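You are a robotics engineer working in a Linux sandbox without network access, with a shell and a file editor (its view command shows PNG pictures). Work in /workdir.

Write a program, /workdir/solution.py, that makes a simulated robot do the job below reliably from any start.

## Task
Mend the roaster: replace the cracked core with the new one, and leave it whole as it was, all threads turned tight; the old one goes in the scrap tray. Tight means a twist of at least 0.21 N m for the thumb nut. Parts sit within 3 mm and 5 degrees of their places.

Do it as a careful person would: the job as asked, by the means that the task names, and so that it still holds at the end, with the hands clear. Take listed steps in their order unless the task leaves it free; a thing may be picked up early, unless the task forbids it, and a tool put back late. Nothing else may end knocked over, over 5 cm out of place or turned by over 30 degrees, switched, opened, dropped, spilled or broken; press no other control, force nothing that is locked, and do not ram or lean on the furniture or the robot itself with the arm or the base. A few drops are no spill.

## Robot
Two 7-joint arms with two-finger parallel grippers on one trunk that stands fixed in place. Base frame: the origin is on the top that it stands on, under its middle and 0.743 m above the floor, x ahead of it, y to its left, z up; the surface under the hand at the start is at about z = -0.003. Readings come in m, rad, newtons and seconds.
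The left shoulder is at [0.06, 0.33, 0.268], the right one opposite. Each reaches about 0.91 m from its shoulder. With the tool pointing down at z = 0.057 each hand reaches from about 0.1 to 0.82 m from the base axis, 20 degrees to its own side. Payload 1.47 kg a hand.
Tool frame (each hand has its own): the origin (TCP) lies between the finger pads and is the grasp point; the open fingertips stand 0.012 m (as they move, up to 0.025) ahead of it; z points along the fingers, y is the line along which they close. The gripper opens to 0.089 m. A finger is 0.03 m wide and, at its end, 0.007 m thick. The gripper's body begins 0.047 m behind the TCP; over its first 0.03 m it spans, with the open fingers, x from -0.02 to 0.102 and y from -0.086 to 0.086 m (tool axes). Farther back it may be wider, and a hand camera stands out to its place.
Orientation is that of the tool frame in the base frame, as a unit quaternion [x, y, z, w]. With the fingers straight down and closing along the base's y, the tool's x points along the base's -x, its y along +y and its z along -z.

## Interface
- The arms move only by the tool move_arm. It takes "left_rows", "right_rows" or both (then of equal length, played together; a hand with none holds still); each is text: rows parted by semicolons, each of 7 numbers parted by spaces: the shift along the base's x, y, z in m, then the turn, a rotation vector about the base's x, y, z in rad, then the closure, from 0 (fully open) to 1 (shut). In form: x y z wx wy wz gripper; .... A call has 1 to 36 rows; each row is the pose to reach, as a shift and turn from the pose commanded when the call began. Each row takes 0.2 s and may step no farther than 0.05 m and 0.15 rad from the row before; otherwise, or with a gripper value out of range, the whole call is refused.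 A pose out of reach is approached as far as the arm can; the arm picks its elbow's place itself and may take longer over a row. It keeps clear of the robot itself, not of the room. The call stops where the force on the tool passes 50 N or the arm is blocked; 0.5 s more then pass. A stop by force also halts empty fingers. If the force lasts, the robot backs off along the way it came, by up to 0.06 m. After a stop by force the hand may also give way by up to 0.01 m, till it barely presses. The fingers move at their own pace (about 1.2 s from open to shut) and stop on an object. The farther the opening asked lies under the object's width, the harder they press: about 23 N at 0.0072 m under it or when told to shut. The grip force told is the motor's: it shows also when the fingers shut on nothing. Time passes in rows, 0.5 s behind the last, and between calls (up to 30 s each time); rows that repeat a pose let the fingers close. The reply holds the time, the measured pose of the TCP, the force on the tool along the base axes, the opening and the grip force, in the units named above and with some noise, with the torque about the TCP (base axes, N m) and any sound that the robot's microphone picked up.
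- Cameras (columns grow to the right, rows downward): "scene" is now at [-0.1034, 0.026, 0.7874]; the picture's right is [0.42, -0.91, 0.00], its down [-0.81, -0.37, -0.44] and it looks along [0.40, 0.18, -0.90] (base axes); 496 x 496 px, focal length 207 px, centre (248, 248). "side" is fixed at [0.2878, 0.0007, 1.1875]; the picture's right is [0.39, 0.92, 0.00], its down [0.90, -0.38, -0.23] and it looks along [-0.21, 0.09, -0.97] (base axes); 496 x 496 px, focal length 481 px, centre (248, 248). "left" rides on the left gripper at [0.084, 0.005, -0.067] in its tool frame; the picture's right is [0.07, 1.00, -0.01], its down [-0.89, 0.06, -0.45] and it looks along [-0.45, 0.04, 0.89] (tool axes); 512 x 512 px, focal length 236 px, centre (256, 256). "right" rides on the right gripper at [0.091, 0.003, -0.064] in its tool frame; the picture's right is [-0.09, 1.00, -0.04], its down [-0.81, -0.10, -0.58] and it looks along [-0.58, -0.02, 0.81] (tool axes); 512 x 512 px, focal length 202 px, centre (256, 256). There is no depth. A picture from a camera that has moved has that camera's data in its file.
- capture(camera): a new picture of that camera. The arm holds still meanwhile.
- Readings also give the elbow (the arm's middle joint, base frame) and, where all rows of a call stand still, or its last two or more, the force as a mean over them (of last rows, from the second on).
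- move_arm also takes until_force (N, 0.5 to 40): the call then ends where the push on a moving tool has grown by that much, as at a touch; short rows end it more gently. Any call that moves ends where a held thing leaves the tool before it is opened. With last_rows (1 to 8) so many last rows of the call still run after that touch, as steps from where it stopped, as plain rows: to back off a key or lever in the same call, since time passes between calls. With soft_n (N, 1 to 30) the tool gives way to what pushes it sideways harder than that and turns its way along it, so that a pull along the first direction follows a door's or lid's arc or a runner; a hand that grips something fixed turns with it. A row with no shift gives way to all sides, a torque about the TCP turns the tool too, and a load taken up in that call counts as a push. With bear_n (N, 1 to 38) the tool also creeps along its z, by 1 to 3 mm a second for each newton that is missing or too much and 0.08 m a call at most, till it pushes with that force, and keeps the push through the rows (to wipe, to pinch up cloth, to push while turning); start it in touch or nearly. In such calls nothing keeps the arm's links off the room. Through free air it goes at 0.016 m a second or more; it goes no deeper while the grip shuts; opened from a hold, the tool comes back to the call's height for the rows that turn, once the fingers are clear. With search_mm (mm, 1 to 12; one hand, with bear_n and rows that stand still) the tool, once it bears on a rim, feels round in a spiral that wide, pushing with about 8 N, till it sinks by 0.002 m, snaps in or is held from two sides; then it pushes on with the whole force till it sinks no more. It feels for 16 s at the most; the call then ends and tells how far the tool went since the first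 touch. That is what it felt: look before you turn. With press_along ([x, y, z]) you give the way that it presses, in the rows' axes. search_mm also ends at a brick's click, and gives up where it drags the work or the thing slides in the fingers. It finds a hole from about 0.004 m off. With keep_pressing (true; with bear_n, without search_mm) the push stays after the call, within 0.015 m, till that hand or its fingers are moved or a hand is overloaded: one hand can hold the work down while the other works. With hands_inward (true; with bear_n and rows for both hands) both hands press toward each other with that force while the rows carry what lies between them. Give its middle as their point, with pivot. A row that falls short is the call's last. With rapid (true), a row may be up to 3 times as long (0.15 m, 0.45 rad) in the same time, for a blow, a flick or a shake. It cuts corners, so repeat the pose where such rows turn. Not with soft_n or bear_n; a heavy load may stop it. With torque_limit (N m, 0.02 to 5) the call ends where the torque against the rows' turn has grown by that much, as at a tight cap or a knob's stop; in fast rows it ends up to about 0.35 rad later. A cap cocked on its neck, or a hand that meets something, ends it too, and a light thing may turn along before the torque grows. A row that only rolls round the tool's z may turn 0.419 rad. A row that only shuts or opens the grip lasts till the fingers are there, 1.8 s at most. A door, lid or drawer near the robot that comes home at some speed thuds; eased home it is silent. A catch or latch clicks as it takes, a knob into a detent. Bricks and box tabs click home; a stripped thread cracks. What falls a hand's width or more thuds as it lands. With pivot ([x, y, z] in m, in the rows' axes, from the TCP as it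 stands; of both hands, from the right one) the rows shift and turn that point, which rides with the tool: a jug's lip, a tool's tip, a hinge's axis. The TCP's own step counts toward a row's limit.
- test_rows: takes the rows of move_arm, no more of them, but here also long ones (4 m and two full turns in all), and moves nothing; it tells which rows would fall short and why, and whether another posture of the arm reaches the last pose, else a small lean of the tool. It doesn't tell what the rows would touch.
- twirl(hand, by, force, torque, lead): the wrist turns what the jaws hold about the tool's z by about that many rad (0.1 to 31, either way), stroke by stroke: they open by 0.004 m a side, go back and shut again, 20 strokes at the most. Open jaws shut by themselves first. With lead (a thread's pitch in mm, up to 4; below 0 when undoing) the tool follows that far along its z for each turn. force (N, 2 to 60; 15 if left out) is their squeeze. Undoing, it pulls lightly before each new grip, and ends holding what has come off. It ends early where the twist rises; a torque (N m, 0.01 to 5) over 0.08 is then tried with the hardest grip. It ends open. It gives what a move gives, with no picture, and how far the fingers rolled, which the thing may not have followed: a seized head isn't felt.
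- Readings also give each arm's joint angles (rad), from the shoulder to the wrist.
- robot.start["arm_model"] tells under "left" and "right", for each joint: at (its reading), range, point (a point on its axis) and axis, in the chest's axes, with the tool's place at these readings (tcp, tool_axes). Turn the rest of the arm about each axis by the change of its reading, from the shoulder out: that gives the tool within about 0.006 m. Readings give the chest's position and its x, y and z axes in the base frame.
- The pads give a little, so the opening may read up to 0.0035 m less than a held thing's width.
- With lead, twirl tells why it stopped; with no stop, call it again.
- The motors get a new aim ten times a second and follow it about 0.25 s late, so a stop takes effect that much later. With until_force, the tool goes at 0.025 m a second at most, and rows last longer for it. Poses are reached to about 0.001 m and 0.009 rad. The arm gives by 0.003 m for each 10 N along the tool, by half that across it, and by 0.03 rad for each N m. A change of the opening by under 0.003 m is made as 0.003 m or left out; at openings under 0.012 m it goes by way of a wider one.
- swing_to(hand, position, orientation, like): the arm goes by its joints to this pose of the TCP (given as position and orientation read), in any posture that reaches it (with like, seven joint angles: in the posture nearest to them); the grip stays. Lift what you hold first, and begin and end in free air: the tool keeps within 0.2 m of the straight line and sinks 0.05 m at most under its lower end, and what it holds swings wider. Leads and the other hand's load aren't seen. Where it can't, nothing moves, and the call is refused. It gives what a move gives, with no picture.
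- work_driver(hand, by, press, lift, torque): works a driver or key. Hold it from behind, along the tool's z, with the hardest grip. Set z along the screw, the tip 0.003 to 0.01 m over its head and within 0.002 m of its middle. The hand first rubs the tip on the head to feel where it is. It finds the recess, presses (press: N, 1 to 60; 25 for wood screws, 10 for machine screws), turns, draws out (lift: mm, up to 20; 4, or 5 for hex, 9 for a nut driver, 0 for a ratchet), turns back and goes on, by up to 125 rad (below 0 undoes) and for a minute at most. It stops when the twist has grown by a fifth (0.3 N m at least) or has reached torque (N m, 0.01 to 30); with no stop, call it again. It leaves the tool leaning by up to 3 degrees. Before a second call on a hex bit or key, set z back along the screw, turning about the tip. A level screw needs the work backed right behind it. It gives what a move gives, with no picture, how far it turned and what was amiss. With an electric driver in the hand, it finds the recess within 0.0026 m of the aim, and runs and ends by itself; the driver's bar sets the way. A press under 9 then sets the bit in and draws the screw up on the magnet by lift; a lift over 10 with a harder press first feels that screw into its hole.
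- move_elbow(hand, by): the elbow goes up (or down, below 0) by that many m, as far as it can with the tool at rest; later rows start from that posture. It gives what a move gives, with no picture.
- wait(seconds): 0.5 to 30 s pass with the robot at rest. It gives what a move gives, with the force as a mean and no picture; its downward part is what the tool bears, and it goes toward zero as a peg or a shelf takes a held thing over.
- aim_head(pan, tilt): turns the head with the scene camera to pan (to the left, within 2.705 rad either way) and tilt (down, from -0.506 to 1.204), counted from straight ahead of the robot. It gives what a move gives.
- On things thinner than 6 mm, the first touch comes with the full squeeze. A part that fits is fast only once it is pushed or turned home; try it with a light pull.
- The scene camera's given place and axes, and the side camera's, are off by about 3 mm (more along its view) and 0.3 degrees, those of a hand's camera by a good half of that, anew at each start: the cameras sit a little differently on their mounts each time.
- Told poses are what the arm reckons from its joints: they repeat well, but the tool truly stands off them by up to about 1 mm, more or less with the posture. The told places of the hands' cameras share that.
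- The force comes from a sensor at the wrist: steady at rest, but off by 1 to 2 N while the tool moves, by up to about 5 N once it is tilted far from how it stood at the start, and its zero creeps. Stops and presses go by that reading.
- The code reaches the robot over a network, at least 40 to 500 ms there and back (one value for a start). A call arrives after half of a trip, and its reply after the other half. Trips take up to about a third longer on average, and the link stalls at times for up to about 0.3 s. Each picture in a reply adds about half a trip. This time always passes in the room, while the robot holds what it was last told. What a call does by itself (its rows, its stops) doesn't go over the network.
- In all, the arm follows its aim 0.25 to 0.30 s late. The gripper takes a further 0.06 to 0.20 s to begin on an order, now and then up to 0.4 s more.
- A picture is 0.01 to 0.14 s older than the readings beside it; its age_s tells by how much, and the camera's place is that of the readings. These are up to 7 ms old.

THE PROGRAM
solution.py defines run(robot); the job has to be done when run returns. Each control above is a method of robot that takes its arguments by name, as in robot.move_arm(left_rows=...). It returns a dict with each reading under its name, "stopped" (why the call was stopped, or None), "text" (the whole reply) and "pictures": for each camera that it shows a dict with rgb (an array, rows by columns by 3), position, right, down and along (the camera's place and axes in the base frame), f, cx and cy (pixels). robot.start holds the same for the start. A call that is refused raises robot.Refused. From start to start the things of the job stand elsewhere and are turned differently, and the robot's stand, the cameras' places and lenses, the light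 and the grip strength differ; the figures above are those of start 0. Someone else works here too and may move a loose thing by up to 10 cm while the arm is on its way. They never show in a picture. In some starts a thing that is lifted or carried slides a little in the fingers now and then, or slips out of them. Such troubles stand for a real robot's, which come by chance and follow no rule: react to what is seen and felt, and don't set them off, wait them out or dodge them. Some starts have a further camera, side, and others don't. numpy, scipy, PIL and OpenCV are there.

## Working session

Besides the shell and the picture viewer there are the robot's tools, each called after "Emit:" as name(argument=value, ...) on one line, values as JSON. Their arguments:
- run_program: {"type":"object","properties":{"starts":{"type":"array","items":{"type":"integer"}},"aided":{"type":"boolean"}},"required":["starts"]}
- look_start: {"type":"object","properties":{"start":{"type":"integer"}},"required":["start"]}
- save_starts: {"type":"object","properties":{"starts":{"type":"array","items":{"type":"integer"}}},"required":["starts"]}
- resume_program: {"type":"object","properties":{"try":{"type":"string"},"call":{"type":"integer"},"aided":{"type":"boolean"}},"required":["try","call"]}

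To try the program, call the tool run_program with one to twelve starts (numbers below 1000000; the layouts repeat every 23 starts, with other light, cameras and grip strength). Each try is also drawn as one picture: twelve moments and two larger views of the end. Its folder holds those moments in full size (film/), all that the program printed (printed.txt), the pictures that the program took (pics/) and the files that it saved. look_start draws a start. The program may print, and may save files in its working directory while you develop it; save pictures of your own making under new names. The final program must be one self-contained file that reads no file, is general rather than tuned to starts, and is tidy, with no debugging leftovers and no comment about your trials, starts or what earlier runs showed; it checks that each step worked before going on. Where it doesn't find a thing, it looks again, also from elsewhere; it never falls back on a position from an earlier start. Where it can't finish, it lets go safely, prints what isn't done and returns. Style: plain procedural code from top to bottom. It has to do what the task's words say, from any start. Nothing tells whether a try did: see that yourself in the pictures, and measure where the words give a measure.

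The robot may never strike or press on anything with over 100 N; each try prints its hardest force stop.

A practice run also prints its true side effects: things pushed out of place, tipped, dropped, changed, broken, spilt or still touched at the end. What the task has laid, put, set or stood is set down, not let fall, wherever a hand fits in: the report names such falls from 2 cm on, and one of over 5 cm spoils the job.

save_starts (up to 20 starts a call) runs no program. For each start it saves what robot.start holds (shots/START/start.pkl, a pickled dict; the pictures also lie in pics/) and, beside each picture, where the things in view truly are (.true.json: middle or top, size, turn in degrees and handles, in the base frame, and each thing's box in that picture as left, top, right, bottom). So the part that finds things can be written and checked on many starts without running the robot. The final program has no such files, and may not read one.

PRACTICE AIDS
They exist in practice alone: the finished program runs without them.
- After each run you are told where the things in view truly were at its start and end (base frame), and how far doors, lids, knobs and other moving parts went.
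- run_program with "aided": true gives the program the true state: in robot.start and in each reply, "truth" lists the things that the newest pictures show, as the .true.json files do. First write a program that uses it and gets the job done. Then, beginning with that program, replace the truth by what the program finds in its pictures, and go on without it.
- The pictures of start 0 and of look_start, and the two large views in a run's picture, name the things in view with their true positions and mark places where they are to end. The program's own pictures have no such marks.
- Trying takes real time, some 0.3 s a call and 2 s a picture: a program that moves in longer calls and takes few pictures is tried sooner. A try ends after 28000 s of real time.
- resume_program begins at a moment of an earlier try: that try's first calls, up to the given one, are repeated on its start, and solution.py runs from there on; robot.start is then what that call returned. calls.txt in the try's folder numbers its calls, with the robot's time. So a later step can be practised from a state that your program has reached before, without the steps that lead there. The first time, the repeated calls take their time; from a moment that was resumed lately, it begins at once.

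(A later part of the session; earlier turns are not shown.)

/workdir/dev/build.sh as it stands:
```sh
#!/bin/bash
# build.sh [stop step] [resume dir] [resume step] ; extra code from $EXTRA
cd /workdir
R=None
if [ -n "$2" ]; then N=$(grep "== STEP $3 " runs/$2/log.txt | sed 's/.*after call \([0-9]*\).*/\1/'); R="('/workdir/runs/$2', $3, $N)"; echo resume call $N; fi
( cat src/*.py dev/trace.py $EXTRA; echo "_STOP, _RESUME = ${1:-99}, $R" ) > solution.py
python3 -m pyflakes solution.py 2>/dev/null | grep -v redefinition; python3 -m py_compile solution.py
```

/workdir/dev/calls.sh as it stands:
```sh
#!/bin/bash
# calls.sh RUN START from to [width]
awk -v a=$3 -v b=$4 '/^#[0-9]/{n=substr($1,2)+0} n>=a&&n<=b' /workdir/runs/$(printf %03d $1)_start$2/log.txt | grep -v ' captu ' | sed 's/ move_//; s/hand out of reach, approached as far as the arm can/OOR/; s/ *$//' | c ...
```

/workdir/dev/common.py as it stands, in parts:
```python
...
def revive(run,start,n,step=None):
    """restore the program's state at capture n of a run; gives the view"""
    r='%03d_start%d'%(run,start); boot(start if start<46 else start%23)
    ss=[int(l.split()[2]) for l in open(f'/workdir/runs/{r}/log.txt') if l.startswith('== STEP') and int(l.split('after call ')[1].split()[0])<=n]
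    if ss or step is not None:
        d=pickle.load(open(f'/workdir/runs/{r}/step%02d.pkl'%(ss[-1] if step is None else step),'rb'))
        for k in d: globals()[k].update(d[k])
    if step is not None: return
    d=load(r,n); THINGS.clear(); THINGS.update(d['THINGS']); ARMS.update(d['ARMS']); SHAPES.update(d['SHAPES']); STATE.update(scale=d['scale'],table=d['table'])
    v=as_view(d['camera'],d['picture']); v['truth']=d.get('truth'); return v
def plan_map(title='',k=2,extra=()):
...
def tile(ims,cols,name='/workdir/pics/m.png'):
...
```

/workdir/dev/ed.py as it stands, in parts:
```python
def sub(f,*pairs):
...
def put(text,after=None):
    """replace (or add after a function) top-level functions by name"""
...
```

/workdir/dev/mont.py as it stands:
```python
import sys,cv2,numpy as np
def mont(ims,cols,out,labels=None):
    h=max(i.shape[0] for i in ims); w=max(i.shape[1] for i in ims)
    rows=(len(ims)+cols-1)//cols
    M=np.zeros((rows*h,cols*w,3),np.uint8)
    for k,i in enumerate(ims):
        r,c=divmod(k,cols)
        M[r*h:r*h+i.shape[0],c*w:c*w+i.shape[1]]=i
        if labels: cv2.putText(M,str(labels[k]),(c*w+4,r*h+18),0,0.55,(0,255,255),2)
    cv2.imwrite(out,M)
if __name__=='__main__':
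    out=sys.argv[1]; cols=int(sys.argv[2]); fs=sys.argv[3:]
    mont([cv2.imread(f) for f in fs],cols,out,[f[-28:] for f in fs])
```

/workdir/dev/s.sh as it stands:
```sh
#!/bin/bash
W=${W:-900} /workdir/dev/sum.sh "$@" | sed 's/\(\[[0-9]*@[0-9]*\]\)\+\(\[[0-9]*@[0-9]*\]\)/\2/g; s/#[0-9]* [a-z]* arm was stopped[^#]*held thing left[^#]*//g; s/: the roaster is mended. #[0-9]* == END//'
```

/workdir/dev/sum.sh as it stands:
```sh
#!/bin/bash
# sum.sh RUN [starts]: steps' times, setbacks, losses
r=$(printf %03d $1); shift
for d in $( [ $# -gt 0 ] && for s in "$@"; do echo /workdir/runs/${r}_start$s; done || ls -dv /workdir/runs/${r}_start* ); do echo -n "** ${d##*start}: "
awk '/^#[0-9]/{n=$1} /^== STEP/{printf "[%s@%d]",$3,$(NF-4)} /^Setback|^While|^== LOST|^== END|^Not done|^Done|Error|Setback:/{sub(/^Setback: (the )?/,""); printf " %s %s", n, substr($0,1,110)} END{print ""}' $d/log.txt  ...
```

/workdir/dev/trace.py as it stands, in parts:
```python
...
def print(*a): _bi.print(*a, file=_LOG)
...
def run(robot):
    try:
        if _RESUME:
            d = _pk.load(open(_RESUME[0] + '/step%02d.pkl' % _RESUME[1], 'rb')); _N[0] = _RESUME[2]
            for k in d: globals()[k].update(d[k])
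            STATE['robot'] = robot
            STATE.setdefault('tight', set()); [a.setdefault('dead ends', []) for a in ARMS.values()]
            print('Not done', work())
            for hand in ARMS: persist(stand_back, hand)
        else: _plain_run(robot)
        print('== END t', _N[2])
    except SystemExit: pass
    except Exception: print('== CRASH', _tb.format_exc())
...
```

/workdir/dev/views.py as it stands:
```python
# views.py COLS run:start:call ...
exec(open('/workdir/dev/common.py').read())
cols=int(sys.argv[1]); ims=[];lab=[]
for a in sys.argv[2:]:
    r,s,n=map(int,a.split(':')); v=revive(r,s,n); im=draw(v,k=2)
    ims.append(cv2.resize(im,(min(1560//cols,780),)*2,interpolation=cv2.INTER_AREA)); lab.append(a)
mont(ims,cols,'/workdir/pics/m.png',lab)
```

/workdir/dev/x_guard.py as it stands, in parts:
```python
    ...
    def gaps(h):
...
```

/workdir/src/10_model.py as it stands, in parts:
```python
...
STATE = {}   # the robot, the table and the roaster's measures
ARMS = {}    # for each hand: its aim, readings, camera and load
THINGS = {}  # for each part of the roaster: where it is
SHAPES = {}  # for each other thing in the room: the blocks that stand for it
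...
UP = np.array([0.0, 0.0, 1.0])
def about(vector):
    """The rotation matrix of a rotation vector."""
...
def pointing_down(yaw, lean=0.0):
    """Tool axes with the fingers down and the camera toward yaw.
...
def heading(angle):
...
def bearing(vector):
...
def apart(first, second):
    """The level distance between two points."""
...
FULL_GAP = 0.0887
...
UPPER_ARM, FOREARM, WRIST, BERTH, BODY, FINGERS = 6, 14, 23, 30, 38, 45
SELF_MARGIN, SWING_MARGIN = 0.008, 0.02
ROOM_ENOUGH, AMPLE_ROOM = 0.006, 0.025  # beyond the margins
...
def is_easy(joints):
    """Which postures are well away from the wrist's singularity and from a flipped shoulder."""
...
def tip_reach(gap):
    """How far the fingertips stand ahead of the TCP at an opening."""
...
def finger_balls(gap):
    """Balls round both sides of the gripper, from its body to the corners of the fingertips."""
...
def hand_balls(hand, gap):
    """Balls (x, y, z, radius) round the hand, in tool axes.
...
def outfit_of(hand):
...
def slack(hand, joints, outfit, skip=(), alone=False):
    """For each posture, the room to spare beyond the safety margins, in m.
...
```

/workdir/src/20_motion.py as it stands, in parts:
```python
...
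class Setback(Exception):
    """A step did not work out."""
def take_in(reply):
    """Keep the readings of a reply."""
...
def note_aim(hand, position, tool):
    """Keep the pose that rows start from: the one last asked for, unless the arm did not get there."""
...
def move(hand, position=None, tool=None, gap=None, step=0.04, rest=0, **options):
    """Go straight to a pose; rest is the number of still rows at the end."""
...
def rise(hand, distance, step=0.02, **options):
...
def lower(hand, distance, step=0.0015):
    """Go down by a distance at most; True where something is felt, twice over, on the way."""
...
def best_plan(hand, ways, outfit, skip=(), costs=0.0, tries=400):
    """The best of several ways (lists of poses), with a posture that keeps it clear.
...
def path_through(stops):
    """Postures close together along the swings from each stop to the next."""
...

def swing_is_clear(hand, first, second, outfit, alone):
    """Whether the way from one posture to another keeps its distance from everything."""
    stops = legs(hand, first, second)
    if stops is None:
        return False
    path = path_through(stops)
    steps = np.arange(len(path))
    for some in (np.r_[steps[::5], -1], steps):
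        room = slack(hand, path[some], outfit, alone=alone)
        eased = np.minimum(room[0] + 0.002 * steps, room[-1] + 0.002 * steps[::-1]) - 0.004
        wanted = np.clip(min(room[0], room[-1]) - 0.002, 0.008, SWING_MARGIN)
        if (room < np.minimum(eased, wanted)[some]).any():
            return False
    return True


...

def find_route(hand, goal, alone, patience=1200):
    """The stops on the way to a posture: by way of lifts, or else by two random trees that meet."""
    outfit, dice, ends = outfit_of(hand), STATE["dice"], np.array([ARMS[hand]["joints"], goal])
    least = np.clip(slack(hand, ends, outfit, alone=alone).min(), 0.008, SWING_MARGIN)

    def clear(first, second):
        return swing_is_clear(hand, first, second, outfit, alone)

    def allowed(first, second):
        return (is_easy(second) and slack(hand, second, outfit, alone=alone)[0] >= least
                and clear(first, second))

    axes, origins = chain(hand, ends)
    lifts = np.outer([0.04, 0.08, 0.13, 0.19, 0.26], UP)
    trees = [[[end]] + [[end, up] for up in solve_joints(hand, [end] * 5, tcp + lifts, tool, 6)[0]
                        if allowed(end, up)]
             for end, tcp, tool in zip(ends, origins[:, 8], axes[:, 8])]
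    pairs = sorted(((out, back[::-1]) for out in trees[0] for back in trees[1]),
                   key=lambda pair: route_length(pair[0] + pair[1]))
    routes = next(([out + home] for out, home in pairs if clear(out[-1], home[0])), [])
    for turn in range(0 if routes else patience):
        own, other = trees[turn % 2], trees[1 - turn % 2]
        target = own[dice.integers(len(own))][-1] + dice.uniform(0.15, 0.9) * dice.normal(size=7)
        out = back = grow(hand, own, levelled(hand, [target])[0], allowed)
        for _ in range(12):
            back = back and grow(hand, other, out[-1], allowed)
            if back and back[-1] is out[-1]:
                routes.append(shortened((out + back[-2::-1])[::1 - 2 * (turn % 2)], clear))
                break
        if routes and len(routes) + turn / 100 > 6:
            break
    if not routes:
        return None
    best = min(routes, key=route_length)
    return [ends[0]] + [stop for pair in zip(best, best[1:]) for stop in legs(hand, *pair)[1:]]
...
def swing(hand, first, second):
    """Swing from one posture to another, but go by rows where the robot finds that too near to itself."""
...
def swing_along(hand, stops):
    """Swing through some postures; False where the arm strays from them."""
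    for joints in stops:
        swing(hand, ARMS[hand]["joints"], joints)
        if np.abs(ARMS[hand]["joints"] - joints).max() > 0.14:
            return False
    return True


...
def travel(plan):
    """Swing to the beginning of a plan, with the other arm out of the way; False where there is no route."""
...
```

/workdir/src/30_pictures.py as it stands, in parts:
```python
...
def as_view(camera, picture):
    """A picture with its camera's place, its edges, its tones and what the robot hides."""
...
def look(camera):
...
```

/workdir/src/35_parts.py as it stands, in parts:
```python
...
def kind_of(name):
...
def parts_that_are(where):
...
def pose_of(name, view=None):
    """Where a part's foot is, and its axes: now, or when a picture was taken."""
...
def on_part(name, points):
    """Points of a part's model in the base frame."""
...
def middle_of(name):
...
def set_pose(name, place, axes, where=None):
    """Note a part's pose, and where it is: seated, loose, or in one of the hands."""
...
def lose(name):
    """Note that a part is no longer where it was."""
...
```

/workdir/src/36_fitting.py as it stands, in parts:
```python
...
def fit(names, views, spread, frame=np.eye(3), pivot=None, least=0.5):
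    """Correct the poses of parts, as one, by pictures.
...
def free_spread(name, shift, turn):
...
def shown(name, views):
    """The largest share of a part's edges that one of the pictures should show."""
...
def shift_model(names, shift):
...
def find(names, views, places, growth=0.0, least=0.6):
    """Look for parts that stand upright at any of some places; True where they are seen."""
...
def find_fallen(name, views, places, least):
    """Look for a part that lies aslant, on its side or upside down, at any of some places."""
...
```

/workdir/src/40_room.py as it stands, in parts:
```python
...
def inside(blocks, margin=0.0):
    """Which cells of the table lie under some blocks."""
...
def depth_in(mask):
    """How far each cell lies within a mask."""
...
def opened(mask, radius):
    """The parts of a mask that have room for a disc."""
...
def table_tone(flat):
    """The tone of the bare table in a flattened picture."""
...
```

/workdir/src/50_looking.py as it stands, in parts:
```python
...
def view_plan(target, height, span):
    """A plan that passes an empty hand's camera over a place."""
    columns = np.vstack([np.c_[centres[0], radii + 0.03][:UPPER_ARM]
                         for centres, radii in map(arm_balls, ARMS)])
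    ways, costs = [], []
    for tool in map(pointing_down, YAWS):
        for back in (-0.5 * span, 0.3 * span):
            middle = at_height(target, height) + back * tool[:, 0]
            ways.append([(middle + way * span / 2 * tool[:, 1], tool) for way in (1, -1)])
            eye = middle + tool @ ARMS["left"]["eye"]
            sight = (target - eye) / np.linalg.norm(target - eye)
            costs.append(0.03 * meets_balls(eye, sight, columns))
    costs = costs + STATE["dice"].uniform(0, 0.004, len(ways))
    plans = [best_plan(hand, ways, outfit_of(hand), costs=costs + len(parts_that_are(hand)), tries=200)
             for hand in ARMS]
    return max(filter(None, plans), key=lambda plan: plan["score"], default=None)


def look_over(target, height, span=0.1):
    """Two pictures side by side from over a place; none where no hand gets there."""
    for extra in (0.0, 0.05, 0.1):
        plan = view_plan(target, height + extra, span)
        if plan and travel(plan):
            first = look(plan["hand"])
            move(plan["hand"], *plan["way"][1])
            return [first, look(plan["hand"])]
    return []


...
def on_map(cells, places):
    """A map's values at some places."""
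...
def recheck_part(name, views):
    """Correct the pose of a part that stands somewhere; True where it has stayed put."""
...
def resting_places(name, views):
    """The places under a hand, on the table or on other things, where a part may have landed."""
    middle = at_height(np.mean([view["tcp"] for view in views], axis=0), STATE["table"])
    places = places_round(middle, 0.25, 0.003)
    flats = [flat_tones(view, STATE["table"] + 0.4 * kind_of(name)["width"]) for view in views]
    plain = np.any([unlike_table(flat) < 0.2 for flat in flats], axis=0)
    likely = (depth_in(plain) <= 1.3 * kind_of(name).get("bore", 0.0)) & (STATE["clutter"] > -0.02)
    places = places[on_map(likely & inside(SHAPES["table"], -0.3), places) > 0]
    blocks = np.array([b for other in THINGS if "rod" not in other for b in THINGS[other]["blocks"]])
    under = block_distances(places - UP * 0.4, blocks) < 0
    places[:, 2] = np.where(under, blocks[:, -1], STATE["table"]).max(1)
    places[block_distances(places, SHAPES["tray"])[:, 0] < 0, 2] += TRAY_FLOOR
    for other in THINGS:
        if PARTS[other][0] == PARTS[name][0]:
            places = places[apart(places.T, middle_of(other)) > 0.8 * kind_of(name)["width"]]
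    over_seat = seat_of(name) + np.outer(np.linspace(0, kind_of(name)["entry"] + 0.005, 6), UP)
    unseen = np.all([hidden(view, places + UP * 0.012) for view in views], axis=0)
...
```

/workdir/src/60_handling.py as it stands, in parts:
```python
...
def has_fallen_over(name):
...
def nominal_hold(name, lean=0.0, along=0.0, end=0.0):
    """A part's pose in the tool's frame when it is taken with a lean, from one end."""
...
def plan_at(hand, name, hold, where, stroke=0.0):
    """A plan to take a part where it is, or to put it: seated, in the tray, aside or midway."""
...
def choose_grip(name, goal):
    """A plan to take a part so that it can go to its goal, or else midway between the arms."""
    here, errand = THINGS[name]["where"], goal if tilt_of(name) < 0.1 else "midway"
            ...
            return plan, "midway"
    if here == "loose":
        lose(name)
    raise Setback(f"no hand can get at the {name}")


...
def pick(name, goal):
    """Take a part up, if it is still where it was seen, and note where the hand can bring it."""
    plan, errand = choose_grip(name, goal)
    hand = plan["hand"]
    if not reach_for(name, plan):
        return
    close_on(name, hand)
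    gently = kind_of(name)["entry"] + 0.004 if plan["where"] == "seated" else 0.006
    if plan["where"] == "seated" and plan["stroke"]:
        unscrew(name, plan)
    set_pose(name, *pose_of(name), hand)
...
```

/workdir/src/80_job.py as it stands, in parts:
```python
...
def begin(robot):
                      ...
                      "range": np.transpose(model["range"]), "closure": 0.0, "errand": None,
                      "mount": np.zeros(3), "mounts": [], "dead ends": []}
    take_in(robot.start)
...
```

```bash
cd /workdir; dev/s.sh 59
```

```text
** 108: [15@885] #627 Done t 937.2
** 114: [8@561] #288 == LOST yoke [0.305,-0.295,-0.002] [] #354 yoke does not go into its seat. #414 yoke has slid in the fingers.[15@1363] #812 Done t 1430.2
** 115: [8@603] #350 == LOST yoke [0.32,0.475,-0.003] [][15@1106] #710 Done t 1150.7
** 116: [6@1086] #674 == LOST new core [0.091,-0.232,0.066] [][7@1189] #726 == LOST jacket [-0.208,0.479,0.224] [] #745 == LOST jacket [-0.194,0.578,0.124] [] #780 == LOST jacket [-0.02,-0.169,-0.008] [][8@1402] #820 == LOST yoke [0.14,-0.104,-0.007] [][15@2442] #1523 Done t 2521.1
** 117: [15@968] #620 Done t 1024.3
** 118: [5@352] #240 == LOST cracked core [0.192,-0.126,0.116] [][15@852] #634 Done t 903.7
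** 119: [6@393] #266 new core has slid in the fingers.[7@476] #309 == LOST jacket [0.236,0.145,0.084] [][9@570] #369 left arm finds no clear route to the first nut. #369 left arm finds no clear route to the first nut. #369 left arm finds no clear route to the first nut. #369 left arm finds no clear route to the first nut. #369 left arm finds no clear route to the first nut. #369 left arm finds no clear route to the first nut. #369 left arm finds no clear route to the first nut. #369 left arm finds no clear route to the first nut. #371 Not done: fit the first nut; fit the second nut; run the second nut home; tighten the first nut; tighten the s #371 == END t 588.8
** 120: [7@489] #302 == LOST jacket [0.264,0.016,-0.006] [][15@1031] #737 Done t 1076.1
** 121: [15@847] #649 Done t 899.7
** 122: [15@820] #611 Done t 870.8
** 123: [0@14] #118 == LOST first nut [0.19,0.23,0.182] [][7@504] #350 == LOST jacket [0.322,0.351,0.243] [] #403 == LOST jacket [0.415,0.378,0.05] [] #403 no hand can get at the jacket. #437 == LOST jacket [0.414,0.378,0.05] [] #437 no hand can get at the jacket. #446 == LOST jacket [0.415,0.379,0.052] [] #446 no hand can get at the jacket. #456 == LOST jacket [0.415,0.379,0.051] [] #456 no hand can get at the jacket. #468 == LOST jacket [0.414,0.379,0.052] [] #468 no hand can get at the jacket. #504 == LOST jacket [0.414,0.379,0.052] [] #504 no hand can get at the jacket. #514 == LOST jacket [0.414,0.379,0.052] [] #514 no hand 
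** 124: [9@652] #377 first nut has left the right hand. #377 == LOST first nut [0.255,-0.02,0.002] [][15@1253] #784 Done t 1308.2
```

```bash
cd /workdir && awk '/== STEP 8/,0' runs/059_start119/log.txt | grep -E "plan|swing|STEP|REFUSED" | cut -c1-150 | head -30; cat > /tmp/t.py <<'EOF'
exec(open('/workdir/dev/common.py').read())
revive(59,119,369,9)
for h in ARMS:
    print(h,ARMS[h]['position'],ARMS[h]['joints'],slack(h,ARMS[h]['joints'],outfit_of(h)),slack(h,ARMS[h]['joints'],outfit_of(h),alone=True),is_easy(ARMS[h]['joints']))
print(ARMS['left']['range'])
EOF
python3 /tmp/t.py
```

```text
== STEP 8 yoke seated after call 342 t 532.5 scale 1.0222 table -0.0068
  plan right loose room 0.025 lean 0.00 stroke 0.0 [0.3,-0.355,-0.007]
#344 537.4 swing r [0.3434,-0.3989,0.37] y2.36 F[0.3,-0.1,0.] Mz-0.01 g0.0441/0 q[0.45,-0.71,-0.43,2.17,-0.27,1.63,-2.27] dq0.00   
#345 539.1 swing r [0.3439,-0.399,0.1097] y2.36 F[0.1,-0.2,0.4] Mz-0.01 g0.0441/0 q[0.41,-0.52,-0.69,2.8,-0.46,0.81,-2.25] dq0.00   
  plan right seated room 0.025 lean 0.00 stroke -0.0 [0.182,-0.1,0.157]
#354 549.1 swing r [0.3439,-0.3988,0.3711] y2.36 F[0.5,0.1,-0.8] Mz-0.02 g0.0261/28 q[0.44,-0.71,-0.43,2.17,-0.27,1.63,-2.27] dq0.01    
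#355 555.2 swing r [0.1723,-0.0383,0.364] y-1.42 F[0.5,0.1,-1.1] Mz-0.01 g0.0261/28 q[0.89,-0.57,0.22,2.15,0.11,1.55,2.49] dq0.03    
#356 556.4 swing r [0.1722,-0.0382,0.2343] y-1.42 F[0.4,0.1,-0.6] Mz-0.02 g0.0261/28 q[0.88,-0.58,0.28,2.53,0.17,1.18,2.46] dq0.06    
== STEP 9 first nut seated after call 368 t 570.4 scale 1.0222 table -0.0068
  plan left loose room 0.025 lean 0.00 stroke 5.2 [0.02,-0.145,-0.007]
  plan left loose room 0.025 lean 0.00 stroke 5.2 [0.02,-0.145,-0.007]
  plan left loose room 0.025 lean 0.00 stroke 5.2 [0.02,-0.145,-0.007]
  plan left loose room 0.025 lean 0.00 stroke 5.2 [0.02,-0.145,-0.007]
  plan left loose room 0.025 lean 0.00 stroke 5.2 [0.02,-0.145,-0.007]
  plan left loose room 0.009 lean 0.00 stroke 5.2 [0.02,-0.145,-0.007]
  plan left loose room 0.015 lean 0.00 stroke 5.2 [0.02,-0.145,-0.007]
  plan left loose room 0.025 lean 0.00 stroke 5.2 [0.02,-0.145,-0.007]
left [-0.2352  0.3126  0.3448] [ 2.723 -0.646  0.246  2.253  0.147  1.518 -1.218] [0.0216] [0.0216] True
right [ 0.1722 -0.0375  0.2492] [ 0.873 -0.583  0.283  2.487  0.155  1.222  2.471] [0.0424] [0.0424] True
[[-3.0543 -2.0246 -3.0543 -0.0524 -3.0543 -1.6581 -3.0543]
 [ 3.0543  2.0595  3.0543  3.1591  3.0543  3.1067  3.0543]]
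```

```bash
cd /workdir && dev/calls.sh 59 123 340 404 135 | grep -v "^   fit .*nut\|^   fit lid\|swing\|find" | head -70
```

```text
   fit jacket loose 0.76 d[-0.,0.6,-0.2]
#343 511.7 l [0.3847,0.3706,0.1873] y-0.79 F[-0.2,1.4,1.1] Mz-0.02 g0.089/0
   fit jacket loose 0.75 d[-0.1,-0.,-0.1]
#345 512.7 l [0.3846,0.3705,0.1877] y-0.79 F[-0.1,1.5,1.1] Mz-0.02 g0.089/0
#346 515.3 l [0.3847,0.3708,0.1478] y-0.79 F[-0.3,1.4,1.3] Mz-0.01 g0.089/0 until=3.0
#347 517.4 l [0.3847,0.3707,0.1478] y-0.79 F[-0.3,1.4,1.2] Mz0.02 g0.0547/28
#348 518.6 l [0.384,0.3708,0.1536] y-0.79 F[-0.6,1.5,-2.6] Mz-0.02 g0.0547/28  until=9.0
#349 520.4 l [0.3838,0.3706,0.2377] y-0.79 F[-0.2,2.,-2.] Mz-0.01 g0.0547/27
  plan left seated room 0.025 lean 0.00 stroke -0.0 [0.179,0.159,0.023]
Setback: the left arm was stopped (left hand): the held thing left the tool; the commanded pose is now the measured one.
== LOST jacket [0.322,0.351,0.243] []
#351 523.5 l [0.3155,0.3547,0.3944] y-0.51 F[-0.3,1.6,1.1] Mz-0.02 g0.0336/0
  plan left None room 0.025
#354 526.3 l [0.3201,0.4262,0.2699] y-0.79 F[-0.6,1.8,1.3] Mz-0.01 g0.0336/0
   fallen jacket None
  plan left None room 0.025
#358 541.3 l [0.3282,0.5951,0.2697] y-0.39 F[-0.2,1.4,0.9] Mz-0.02 g0.0336/0
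   fallen jacket None
  plan left None room 0.025
#362 552.8 l [0.2506,0.1505,0.2696] y3.14 F[-0.4,1.4,0.9] Mz-0.02 g0.0336/0
   fallen jacket None
  plan left None room 0.025
#368 568.7 l [0.49,0.4004,0.2702] y-0.79 F[-0.3,1.3,1.2] Mz-0.01 g0.0336/0
   fallen jacket None
  plan left None room 0.025
#372 583.5 l [0.1757,0.4355,0.2699] y-3.14 F[0.2,1.2,0.7] Mz-0.02 g0.0336/0
   fallen jacket None
  plan left None room 0.025
#376 592.8 l [0.1381,0.001,0.2702] y2.36 F[-0.3,1.7,0.9] Mz-0.03 g0.0336/0
   fallen jacket None
  plan left None room 0.025
#382 617.3 l [0.1501,0.6795,0.2696] y0.79 F[-0.2,1.5,0.7] Mz-0.02 g0.0336/0
   fallen jacket None
  plan right None room 0.025
#390 632.5 r [-0.0305,0.1635,0.2696] y1.17 F[0.,-0.1,0.3] Mz0.0 g0.0445/0
   fallen jacket None
  plan left None room 0.025
#398 657.8 l [0.3902,0.6167,0.2699] y0.39 F[-0.8,1.,1.2] Mz-0.01 g0.0336/0
   fallen jacket None
  plan left None room 0.025
#402 670.6 l [0.4756,0.3994,0.1784] y-1.96 F[-0.5,1.3,1.] Mz-0.01 g0.0336/0
   fallen jacket None
== LOST jacket [0.415,0.378,0.05] []
Setback: no hand can get at the jacket.
  plan left None room 0.025
```

```bash
cd /workdir; cat > /tmp/t.py <<'EOF'
exec(open('/workdir/dev/common.py').read())
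revive(59,119,369,9)
for k in range(3):
    t=time.time(); plan,err=choose_grip('first nut','seated'); h=plan['hand']
    r=find_route(h,plan['sweep'][0],True)
    print(h,err,plan['room'].round(3),plan['sweep'][0].round(2),'route',r and len(r),round(time.time()-t))
    ARMS[h]['dead ends'].append(plan['sweep'][0])
for h in ARMS:
    p=plan_at(h,'first nut',nominal_hold('first nut'),'loose'); print(h,p and (p['room'],p['sweep'][0].round(2)))
tile([plan_map('119',k=2)],1)
EOF
python3 /tmp/t.py; grep -E "plan .* (aside|midway)" runs/059_start119/log.txt | head -3 | cut -c1-90; awk '/== STEP 0/,/== STEP 1 /' runs/059_start119/log.txt | grep swing | tail -4 | cut -c1-140
```

```text
left seated 0.025 [ 0.81  0.28  0.87  2.17 -0.3   0.81 -1.66] route None 2
left seated 0.025 [ 0.95  0.24  0.72  2.18 -0.22  0.8   1.03] route None 2
left seated 0.025 [ 0.46  0.56  1.29  2.14 -0.68  0.95  0.18] route None 2
left (np.float64(0.025), array([ 0.37,  1.05,  1.56,  2.09, -1.12,  1.31, -1.53]))
right None
  plan left aside room 0.022 lean 0.00 stroke -5.2 [0.02,-0.145,-0.007]
  plan left aside room 0.015 lean 0.00 stroke -5.2 [0.35,0.21,-0.007]
  plan left aside room 0.016 lean 0.00 stroke -0.0 [0.305,0.01,-0.007]
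#14 21.8 swing r [-0.2241,-0.7602,0.2743] y1.72 F[-0.1,0.,-0.2] Mz0.01 g0.0889/0 q[-2.52,0.14,0.39,1.75,-0.06,1.26,2.44] dq0.07   
#15 22.9 swing l [0.1935,-0.174,0.2456] y2.49 F[0.3,0.4,-0.2] Mz0.0 g0.0382/0 q[1.01,0.17,0.33,1.79,-0.06,1.19,-2.44] dq0.01   
#71 115.6 swing l [0.02,-0.1445,0.1513] y0.78 F[0.2,0.3,-0.6] Mz0.01 g0.0265/28 q[1.03,0.14,0.64,2.14,-0.1,0.89,2.51] dq0.02    
#72 116.5 swing l [0.0199,-0.1449,0.1111] y0.78 F[0.3,0.5,-0.6] Mz0.01 g0.0265/28 q[1.05,0.22,0.61,2.18,-0.17,0.79,2.56] dq0.01    
```

View /workdir/pics/m.png

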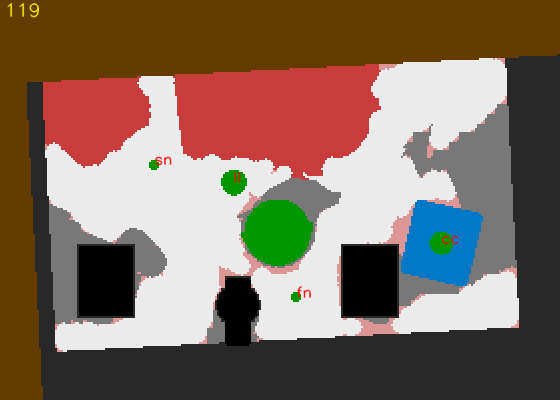

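```bash
cd /workdir && grep "swing l" runs/059_start119/log.txt | tail -6 | cut -c1-140; cat > /tmp/t.py <<'EOF'
exec(open('/workdir/dev/common.py').read())
revive(59,119,369,9)
plan,err=choose_grip('first nut','seated'); h=plan['hand']
for m,pat in ((0.02,1200),(0.02,5000),(0.012,1200),(0.008,1200),(0.008,1200)):
    SWING_MARGIN=m; t=time.time()
    r=find_route(h,plan['sweep'][0],True,pat)
    print(m,pat,'route',r and (len(r),slack(h,path_through(r),outfit_of(h),alone=True).min().round(3)),round(time.time()-t,1))
EOF
python3 /tmp/t.py
```

```text
#210 345.3 swing l [0.2358,0.1451,0.2423] y-1.57 F[0.8,0.4,-3.6] Mz0.0 g0.0577/27 q[0.22,-0.89,0.45,2.63,0.36,1.36,-1.14] dq0.02    
#248 398.4 swing l cpu2.5 [0.214,-0.0138,0.3064] y-2.39 F[1.1,0.,0.] Mz0.0 g0.0889/0 q[0.42,-0.44,0.6,2.16,0.25,1.36,-1.48] dq0.00   
#249 401.3 swing l [0.1474,-0.0328,0.4418] y3.11 F[1.,0.5,-0.4] Mz0.0 g0.0889/0 q[2.19,-0.38,-0.63,1.71,-0.22,1.74,-1.62] dq0.09   
#250 403.2 swing l [0.0413,0.0408,0.5069] y2.69 F[1.1,0.1,-0.5] Mz0.0 g0.0889/0 q[2.45,-0.53,-0.46,1.62,-0.24,1.99,-1.64] dq0.09   
#251 404.5 swing l [-0.0511,0.1784,0.4822] y2.57 F[1.1,0.2,-0.6] Mz0.0 g0.0889/0 q[2.74,-0.81,-0.2,1.9,-0.16,2.03,-1.19] dq0.09   
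#267 428.4 swing l [-0.2353,0.3131,0.3443] y2.15 F[1.2,0.1,-0.4] Mz0.0 g0.0889/0 q[2.72,-0.64,0.25,2.25,0.14,1.52,-1.22] dq0.06   
0.02 1200 route None 1.6
0.02 5000 route None 7.5
0.012 1200 route None 2.1
0.008 1200 route (4, np.float64(0.01)) 0.7
0.008 1200 route None 2.1
```

```bash
cd /workdir && cat > /tmp/e.py <<'EOF'
exec(open('/workdir/dev/ed.py').read())
sub('20','def swing_is_clear(hand, first, second, outfit, alone):','def swing_is_clear(hand, first, second, outfit, alone, margin):',
'wanted = np.clip(min(room[0], room[-1]) - 0.002, 0.008, SWING_MARGIN)','wanted = np.clip(min(room[0], room[-1]) - 0.002, NARROW_MARGIN, margin)',
'''def find_route(hand, goal, alone, patience=1200):
    """The stops on the way to a posture: by way of lifts, or else by two random trees that meet."""
''','''def find_route(hand, goal, alone, patience=5000):
    """The stops on the way to a posture: by way of lifts, or else by two random trees that meet.

    The trees also grow toward postures that the arm has come by, and in the end through narrow gaps.
    """
''','''    least = np.clip(slack(hand, ends, outfit, alone=alone).min(), 0.008, SWING_MARGIN)
''','''    least, margin = max(slack(hand, ends, outfit, alone=alone).min(), NARROW_MARGIN), SWING_MARGIN
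''','swing_is_clear(hand, first, second, outfit, alone)\n','swing_is_clear(hand, first, second, outfit, alone, margin)\n',
'alone=alone)[0] >= least\n','alone=alone)[0] >= min(least, margin)\n',
'''        own, other = trees[turn % 2], trees[1 - turn % 2]
        target = own[dice.integers(len(own))][-1] + dice.uniform(0.15, 0.9) * dice.normal(size=7)
''','''        own, other = trees[turn % 2], trees[1 - turn % 2]
        margin = SWING_MARGIN if turn < 1200 else NARROW_MARGIN
        target = own[dice.integers(len(own))][-1] + dice.uniform(0.15, 0.9) * dice.normal(size=7)
        if turn % 5 == 0:
            target = dice.choice([goal] + ARMS[hand]["trail"]) + 0.05 * dice.normal(size=7)
''','''        swing(hand, ARMS[hand]["joints"], joints)
''','''        ARMS[hand]["trail"].append(joints)
        swing(hand, ARMS[hand]["joints"], joints)
''')
sub('10','SELF_MARGIN, SWING_MARGIN = 0.008, 0.02','SELF_MARGIN, SWING_MARGIN, NARROW_MARGIN = 0.008, 0.02, 0.008')
sub('80','"dead ends": []}','"dead ends": [], "trail": []}')
sub('/workdir/dev/trace.py',"[a.setdefault('dead ends', []) for a in ARMS.values()]","[a.setdefault('trail', []) for a in ARMS.values()]")
sub('/workdir/dev/common.py',"    if step is not None: return\n","    for a in ARMS.values(): a.setdefault('trail',[])\n    if step is not None: return\n","    v=as_view(d['camera'],d['picture']); v['truth']","    for a in ARMS.values(): a.setdefault('trail',[])\n    v=as_view(d['camera'],d['picture']); v['truth']")
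EOF
python3 /tmp/e.py; python3 dev/lint.py | grep -v "^\['back"; cat > /tmp/t.py <<'EOF'
exec(open('/workdir/dev/common.py').read())
import re
revive(59,119,369,9)
trail=[np.array(eval(m)) for m in re.findall(r'swing l.* q(\[.*?\])',open('/workdir/runs/059_start119/log.txt').read())]
plan,err=choose_grip('first nut','seated'); h=plan['hand']
for tr in ([],trail):
  ARMS[h]['trail']=tr
  for k in range(6):
    t=time.time(); r=find_route(h,plan['sweep'][0],True)
    print(r and (len(r),float(slack(h,path_through(r),outfit_of(h),alone=True).min().round(3))),round(time.time()-t,1),end='; ')
  print()
EOF
python3 /tmp/t.py; python3 dev/views.py 3 59:123:{353,355,403}
```

```text
unused top ['run']
no doc ['close_on', 'let_go']
(5, 0.013) 4.9; None 9.4; (6, 0.008) 4.3; None 8.1; None 8.2; (6, 0.014) 5.1; 
(4, 0.015) 2.9; (4, 0.015) 2.5; (4, 0.012) 2.1; (6, 0.013) 1.9; (6, 0.016) 2.2; (4, 0.015) 2.2; 
```

View /workdir/pics/m.png

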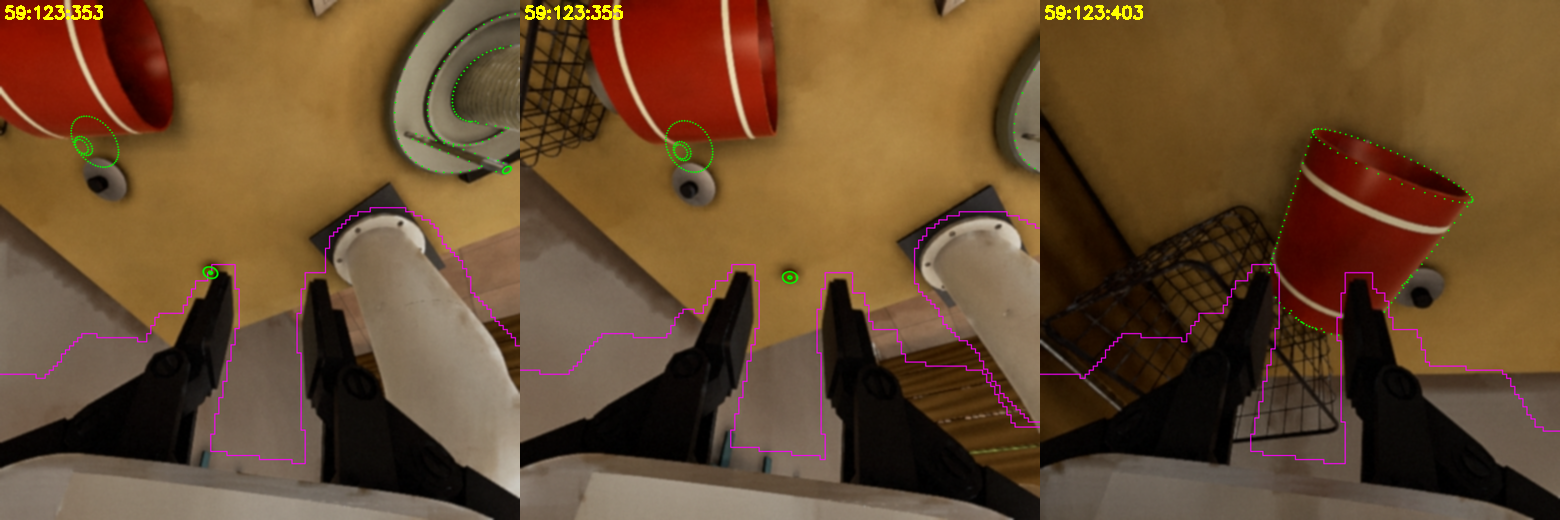

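```bash
cd /workdir && grep -h "RECOVERED" runs/056_*/log.txt runs/055_*/log.txt | cut -c1-130; cat > /tmp/t.py <<'EOF'
exec(open('/workdir/dev/common.py').read())
for pair in ((353,355),(357,359),(367,369),(371,373),(397,399),(401,403)):
    vs=[revive(59,123,n) for n in pair]; THINGS.pop('jacket',None); STATE['last seen']={}
    pl=resting_places('jacket',vs); t=time.time()
    true=np.array([0.455,0.428,0]); 
    up=find(['jacket'],vs,pl,least=0.55)
    find_fallen('jacket',vs,pl,0.2)
    if 'jacket' in THINGS: o=(middle_of('jacket').round(3),round(fit(['jacket'],vs,free_spread('jacket',1e-4,1e-3),least=2),2),round(shown('jacket',vs),2))
    else: o=None
    ax=about(UP*np.radians(51+180))@about([0,-np.pi/2,0]); set_pose('jacket',np.array([0.415,0.378,0.051]),ax,'loose')
    sh=fit(['jacket'],vs,free_spread('jacket',2e-3,3e-2),ax,middle_of('jacket'),least=0)
    print(pair,len(pl),apart(pl.T,true).min().round(3),up,o,'| true',round(sh,2),round(shown('jacket',vs),2),round(time.time()-t))
print(on_map(STATE['clutter'],np.array([[0.455,0.428,0],[0.415,0.378,0],[0.51,0.5,0]])))
tile([plan_map('123',k=2)],1)
EOF
python3 /tmp/t.py | sed 's/np.float64//g'
```

```text
== RECOVERED True err[0.7,0.3,0.8] tilt 0/0.0 [([0.27, -0.311, 0.062], 0)]
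== RECOVERED True  []
== RECOVERED True err[0.6,0.6,0.2] tilt 0/0.0 [([0.291, 0.264, 0.017], 0)]
== RECOVERED True err[-0.7,1.3,0.3] tilt 0/0.0 [([0.287, -0.373, 0.017], 0)]
== RECOVERED True err[-1.,-0.4,-0.] tilt 0/0.0 [([0.268, 0.265, 0.017], 0)]
== RECOVERED True err[-345.1,547.4,9.] tilt 90/0.0 [([0.35, -0.392, 0.029], 90)]
== RECOVERED False err[-2.6,64.1,40.3] tilt 90/89.3 [([0.351, -0.392, 0.029], 90)]
== RECOVERED True err[0.4,0.1,-0.2] tilt 0/0.0 [([0.229, 0.043, 0.083], 0)]
(353, 355) 5144 0.001 False (array([0.104, 0.293, 0.051]), (0.45), 1.01) | true 0.65 0.5 14
(357, 359) 2054 0.032 False (array([0.067, 0.523, 0.05 ]), (0.28), 0.8) | true 0.78 0.14 8
(367, 369) 3735 0.002 False (array([0.467, 0.444, 0.048]), (0.4), 1.11) | true 0.65 0.69 11
(371, 373) 2397 0.036 False (array([0.402, 0.522, 0.049]), (0.28), 1.11) | true 0.49 0.74 8
(397, 399) 4170 0.001 False (array([0.454, 0.428, 0.052]), (0.67), 1.11) | true 0.68 1.11 13
(401, 403) 4230 0.001 False (array([0.455, 0.427, 0.051]), (0.6), 0.55) | true 0.62 0.55 13
[ 0.07    0.1183 -0.005 ]
```

View /workdir/pics/m.png

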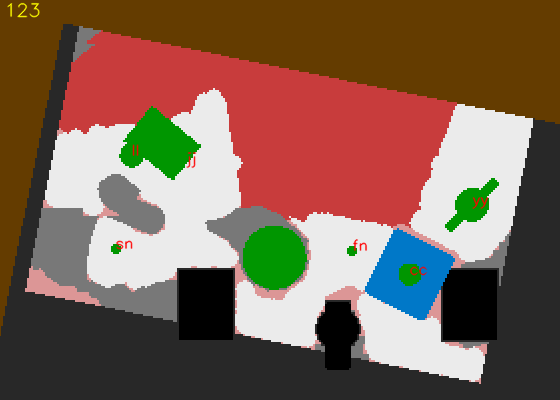

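```bash
cd /workdir && cat > /tmp/e.py <<'EOF'
exec(open('/workdir/dev/ed.py').read())
sub('50','''    places = places[on_map(likely & inside(SHAPES["table"], -0.3), places) > 0]
''','''    if name == "jacket":
        red = np.any([(flat - table_tone(flat))[..., 1] > 0.3 for flat in flats], axis=0)
        likely &= depth_in(~opened(red, 0.01)) < 0.03
    places = places[on_map(likely & inside(SHAPES["table"], -0.3), places) > 0]
''','''    plans = [best_plan(hand, ways, outfit_of(hand), costs=costs + len(parts_that_are(hand)), tries=200)
             for hand in ARMS]''','''    plans = [best_plan(hand, ways, np.vstack([outfit_of(hand), finger_balls(FULL_GAP)]),
                       costs=costs + len(parts_that_are(hand)), tries=200) for hand in ARMS]''',
'''            first = look(plan["hand"])
            move(plan["hand"], *plan["way"][1])
            return [first, look(plan["hand"])]''','''            hand = plan["hand"]
            if ARMS[hand]["closure"] and not parts_that_are(hand):
                move(hand, gap=FULL_GAP)
            first = look(hand)
            move(hand, *plan["way"][1])
            return [first, look(hand)]''')
sub('60','''    """A plan to take a part so that it can go to its goal, or else midway between the arms."""''',
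'''    """A plan to take a part, if there is one, and where it can then go: to its goal or midway."""''',
'''    if here == "loose":
        lose(name)
    raise Setback(f"no hand can get at the {name}")
''','''    return None, None
''','''    plan, errand = choose_grip(name, goal)
''','''    plan, errand = choose_grip(name, goal)
    if not plan:
        if has_fallen_over(name) and kind_of(name)["walls"]:
            drag_out(name)
        if THINGS[name]["where"] == "loose":
            lose(name)
        raise Setback(f"no hand can get at the {name}")
''')
put('''def dragging_plan(name, hand, length):
    """A plan that sets the open fingers astride a lying tube's foot end and draws them along its axis."""
    radius, axis = STATE["scale"] * kind_of(name)["walls"][0][0], heading(bearing(pose_of(name)[1][:, 2]))
    gap = min(1.5 * radius, FULL_GAP)
    above = np.sqrt(radius ** 2 - (gap / 2) ** 2) + tip_reach(gap)
    astride = on_part(name, UP * 0.035) + UP * above
    stages = ((0.07, 0.0), (0.0, 0.0), (0.0, length), (0.07, length))
    ways = [[(astride + UP * height - pull * axis, pointing_down(bearing(way * axis)))
             for height, pull in stages] for way in (1, -1)]
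    skip = ["table", name] + [other for other in parts_that_are("loose") if not kind_of(other)["walls"]]
    plan = best_plan(hand, ways, np.vstack([hand_balls(hand, gap), [0.0, 0.0, above, radius]]), skip)
    return plan and {**plan, "gap": gap, "pull": -length * axis}


def drag_out(name):
    """Pull a lying tube out of a corner, where a hand has room for that."""
    for length, hand in product((0.1, 0.05), ARMS):
        plan = dragging_plan(name, hand, length)
        if plan and travel(plan):
            move(hand, gap=plan["gap"])
            if recheck_part(name, [look(hand)]) and lower(hand, 0.09, 0.005):
                rise(hand, -0.002)
                move(hand, ARMS[hand]["aim"] + plan["pull"], step=0.005, until_force=15.0)
                shift_model([name], plan["pull"])
                rise(hand, 0.07)
            return''',after='choose_grip')
sub('60','''        if THINGS[name]["where"] == "loose":
            lose(name)''','''        if name in parts_that_are("loose"):
            lose(name)''')
EOF
python3 /tmp/e.py; python3 dev/lint.py | grep -v "^\['back"; cat > /tmp/x1.py <<'EOF'
_step2 = do_step
def do_step(k):
    if k == 7:
        take_in(STATE['robot'].start); STATE['last seen'] = {}
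        for h, a in ARMS.items(): note_aim(h, a['position'], a['tool'])
        ARMS['left']['closure'] = 0.6; lose('jacket')
    return _step2(k)
EOF
EXTRA=/tmp/x1.py dev/build.sh 9 059_start123 7; sed -n '350,353p' runs/059_start123/calls.txt | cut -c1-100
```

```text
unused top ['run']
no doc ['close_on', 'let_go']
resume call 338
350 522.1 s swing_to
351 523.5 s move_arm
352 525.0 s swing_to
353 525.0 s capture
```

Emit:
resume_program(try="059_start123", call=351, aided=true)

```text
start 123: the program ran to its end; ended at 793 s after 139 calls; force stops 0; side effects: none; picture: runs/060_start123/film.png
truly, at the start (base frame, m): roaster base middle [0.173, 0.16, 0.082], turned -99.0 degrees; new core middle [0.273, 0.468, 0.054], turned -72.0 degrees; roaster jacket middle [0.179, 0.159, 0.101], turned -99.0 degrees; clamp yoke middle [0.179, 0.159, 0.155], turned -99.0 degrees; roaster lid middle [0.179, 0.159, 0.191], turned -99.0 degrees; thumb nut middle [0.19, 0.23, 0.168], turned -99.0 degrees; thumb nut middle [0.168, 0.089, 0.168], turned -99.0 degrees; scrap tray top [0.134, -0.18, -0.003], turned -117.0 degrees; leaflet middle [0.39, 0.016, 0.126], turned -100.0 degrees; wire basket middle [0.611, 0.508, 0.057], turned -86.0 degrees
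truly, at the end (base frame, m): roaster base middle [0.173, 0.16, 0.082], turned -99.0 degrees; new core middle [0.179, 0.159, 0.083], turned 156.0 degrees; roaster jacket middle [0.179, 0.159, 0.101], turned -131.0 degrees; clamp yoke middle [0.179, 0.16, 0.155], turned -99.0 degrees; roaster lid middle [0.402, 0.551, 0.011], turned 57.0 degrees; thumb nut middle [0.195, -0.035, 0.001], turned 144.0 degrees; thumb nut middle [0.2, 0.556, 0.001], turned 100.0 degrees; cracked core middle [0.136, -0.179, 0.058], turned -21.0 degrees; scrap tray top [0.134, -0.18, -0.003], turned -117.0 degrees; leaflet middle [0.39, 0.016, 0.126], turned -100.0 degrees; scrap tray middle [0.134, -0.18, 0.009], turned -117.0 degrees
```

```bash
cd /workdir && dev/s.sh 60; grep -v "captu\|swing\|fit .*nut\|fit lid" runs/060_*/log.txt | cut -c1-150 | head -70
```

```text
** 123:   == LOST jacket [0.385,0.37,-0.006] [][7@0] #373 == LOST jacket [0.351,0.301,0.052] [([0.445, 0.419, 0.051], 90)] #373 no hand can get at the jacket. #390 == LOST jacket [0.363,0.319,0.052] [([0.412, 0.399, 0.051], 90)] #390 no hand can get at the jacket. #418 == LOST jacket [0.381,0.371,-0.007] [([0.381, 0.371, 0.072], 0)][9@792]
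== LOST jacket [0.385,0.37,-0.006] []
== STEP 7 jacket seated after call 338 t 0 scale 0.9790 table -0.0067
  plan left None room 0.025
#340 527.5 move_ l [0.4427,0.3838,0.2701] y1.18 F[-0.6,1.2,1.1] Mz-0.02 g0.089/0   
#342 529.0 move_ l [0.3499,0.4218,0.2706] y1.18 F[-0.3,1.3,0.7] Mz-0.02 g0.089/0   
   find jacket False  
   fallen jacket None  
  plan left None room 0.025
#346 540.7 move_ l [0.2178,0.4248,0.2702] y1.96 F[-0.4,1.3,1.] Mz0.0 g0.089/0   
   find jacket False  
   fallen jacket None  
  plan left None room 0.025
#350 552.2 move_ l [0.2547,0.2702,0.2699] y0.00 F[-0.4,1.5,0.7] Mz-0.02 g0.089/0   
   find jacket False  
   fallen jacket None  
  plan left None room 0.020
#354 558.4 move_ l [0.4903,0.4211,0.2701] y-0.78 F[-0.2,1.8,0.6] Mz-0.02 g0.089/0   
   find jacket False  
   fallen jacket None  
  plan left None room 0.025
#358 571.2 move_ l [0.3592,0.5884,0.2703] y1.18 F[-0.3,1.6,0.8] Mz-0.03 g0.089/0   
   find jacket False  
   fallen jacket None  err[-51.,-61.3,81.1] tilt 90/90.6
  plan left None room 0.025
#363 585.2 move_ l [0.412,0.4275,0.1787] y0.79 F[-0.3,1.6,0.7] Mz-0.01 g0.089/0   
   find jacket False  
   fallen jacket None  err[-50.6,-60.9,80.8] tilt 90/90.6
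  plan left None room 0.020
#366 592.9 move_ l [0.4358,0.4065,0.1731] y0.88 F[-0.6,1.4,0.7] Mz-0.02 g0.089/0   
   fit jacket loose 0.70 d[-0.,-0.,0.1] err[-50.7,-61.,80.9] tilt 90/90.6
#368 597.1 move_ l [0.4367,0.4054,0.1008] y0.88 F[-1.7,0.3,7.2] Mz0.11 g0.0864/12 until=3.0 TOUCH 
#369 598.1 move_ l [0.4368,0.4056,0.0992] y0.88 F[-1.1,0.2,6.8] Mz-0.01 g0.087/12 until=3.0 TOUCH 
#370 599.0 move_ l [0.436,0.406,0.1002] y0.89 F[-0.2,1.3,0.5] Mz-0.02 g0.089/0 until=3.0 TOUCH 
#371 599.9 move_ l [0.4366,0.4058,0.1019] y0.89 F[-2.3,-0.8,7.7] Mz-0.01 g0.0848/8   
#372 604.6 move_ l [0.372,0.3285,0.0983] y0.89 F[-0.8,1.9,0.8] Mz-0.02 g0.087/0 until=15.0  
   shift [-63.1,-77.6,-0.]
#373 606.9 move_ l [0.3733,0.3286,0.1685] y0.89 F[-0.3,1.7,0.6] Mz-0.01 g0.087/0   
== LOST jacket [0.351,0.301,0.052] [([0.445, 0.419, 0.051], 90)]
Setback: no hand can get at the jacket.
  plan left None room 0.025
#375 610.3 move_ l [0.3368,0.3776,0.2698] y2.75 F[-0.2,1.6,0.6] Mz-0.01 g0.087/0   
#377 611.7 move_ l [0.2977,0.2853,0.2698] y2.75 F[0.,1.4,0.9] Mz-0.01 g0.087/0   
   find jacket False  
   fallen jacket None  err[-50.4,-62.3,77.1] tilt 90/88.8
  plan left None room 0.025
#381 627.2 move_ l [0.4183,0.4444,0.1793] y-0.39 F[-0.5,1.3,0.7] Mz-0.01 g0.087/0   
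   find jacket False  
   fallen jacket None  err[-50.1,-61.3,78.8] tilt 90/90.1
  plan left None room 0.025
#384 637.0 move_ l [0.4162,0.3846,0.1729] y0.89 F[-0.5,1.4,0.7] Mz-0.02 g0.087/0   
   fit jacket loose 0.75 d[-0.3,0.2,-0.1] err[-50.4,-61.1,78.8] tilt 90/90.8
#386 641.0 move_ l [0.4163,0.3847,0.0992] y0.89 F[-0.8,1.6,1.4] Mz-0.04 g0.0877/1 until=3.0 TOUCH 
#387 642.0 move_ l [0.4165,0.3847,0.099] y0.89 F[-1.,1.1,1.2] Mz-0.01 g0.0877/0 until=3.0 TOUCH 
#388 643.4 move_ l [0.4174,0.3841,0.0976] y0.89 F[-0.3,-0.1,3.3] Mz-0.02 g0.089/0   
#389 647.1 move_ l [0.3857,0.3454,0.0998] y0.89 F[-2.4,2.1,9.9] Mz-0.13 g0.0867/21 until=15.0  
   shift [-31.4,-38.9,-0.]
#390 648.1 move_ l [0.3848,0.3452,0.1414] y0.89 F[-0.3,1.5,0.7] Mz0.0 g0.089/0  stopped in row 3 (left hand): the held thing left the tool; the comman
Setback: the left arm was stopped in row 3 (left hand): the held thing left the tool; the commanded pose is now the measured one.
== LOST jacket [0.363,0.319,0.052] [([0.412, 0.399, 0.051], 90)]
Setback: no hand can get at the jacket.
  plan left None room 0.025
#392 655.5 move_ l [0.3516,0.3927,0.2696] y2.74 F[-0.6,1.3,0.8] Mz-0.02 g0.089/0   
#394 656.8 move_ l [0.3129,0.3004,0.27] y2.74 F[-0.9,1.7,0.8] Mz0.0 g0.089/0   
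   find jacket False  
   fallen jacket None  err[-49.8,-62.,81.1] tilt 90/89.3
  plan left None room 0.025
#398 668.8 move_ l [0.3811,0.3582,0.1779] y-3.14 F[-1.,1.8,0.9] Mz-0.01 g0.089/0   
   find jacket False  
   fallen jacket None  err[-50.1,-62.,82.] tilt 90/89.5
  plan left loose room 0.002 lean 1.56 stroke 0.0 [0.359,0.339,0.051]
```

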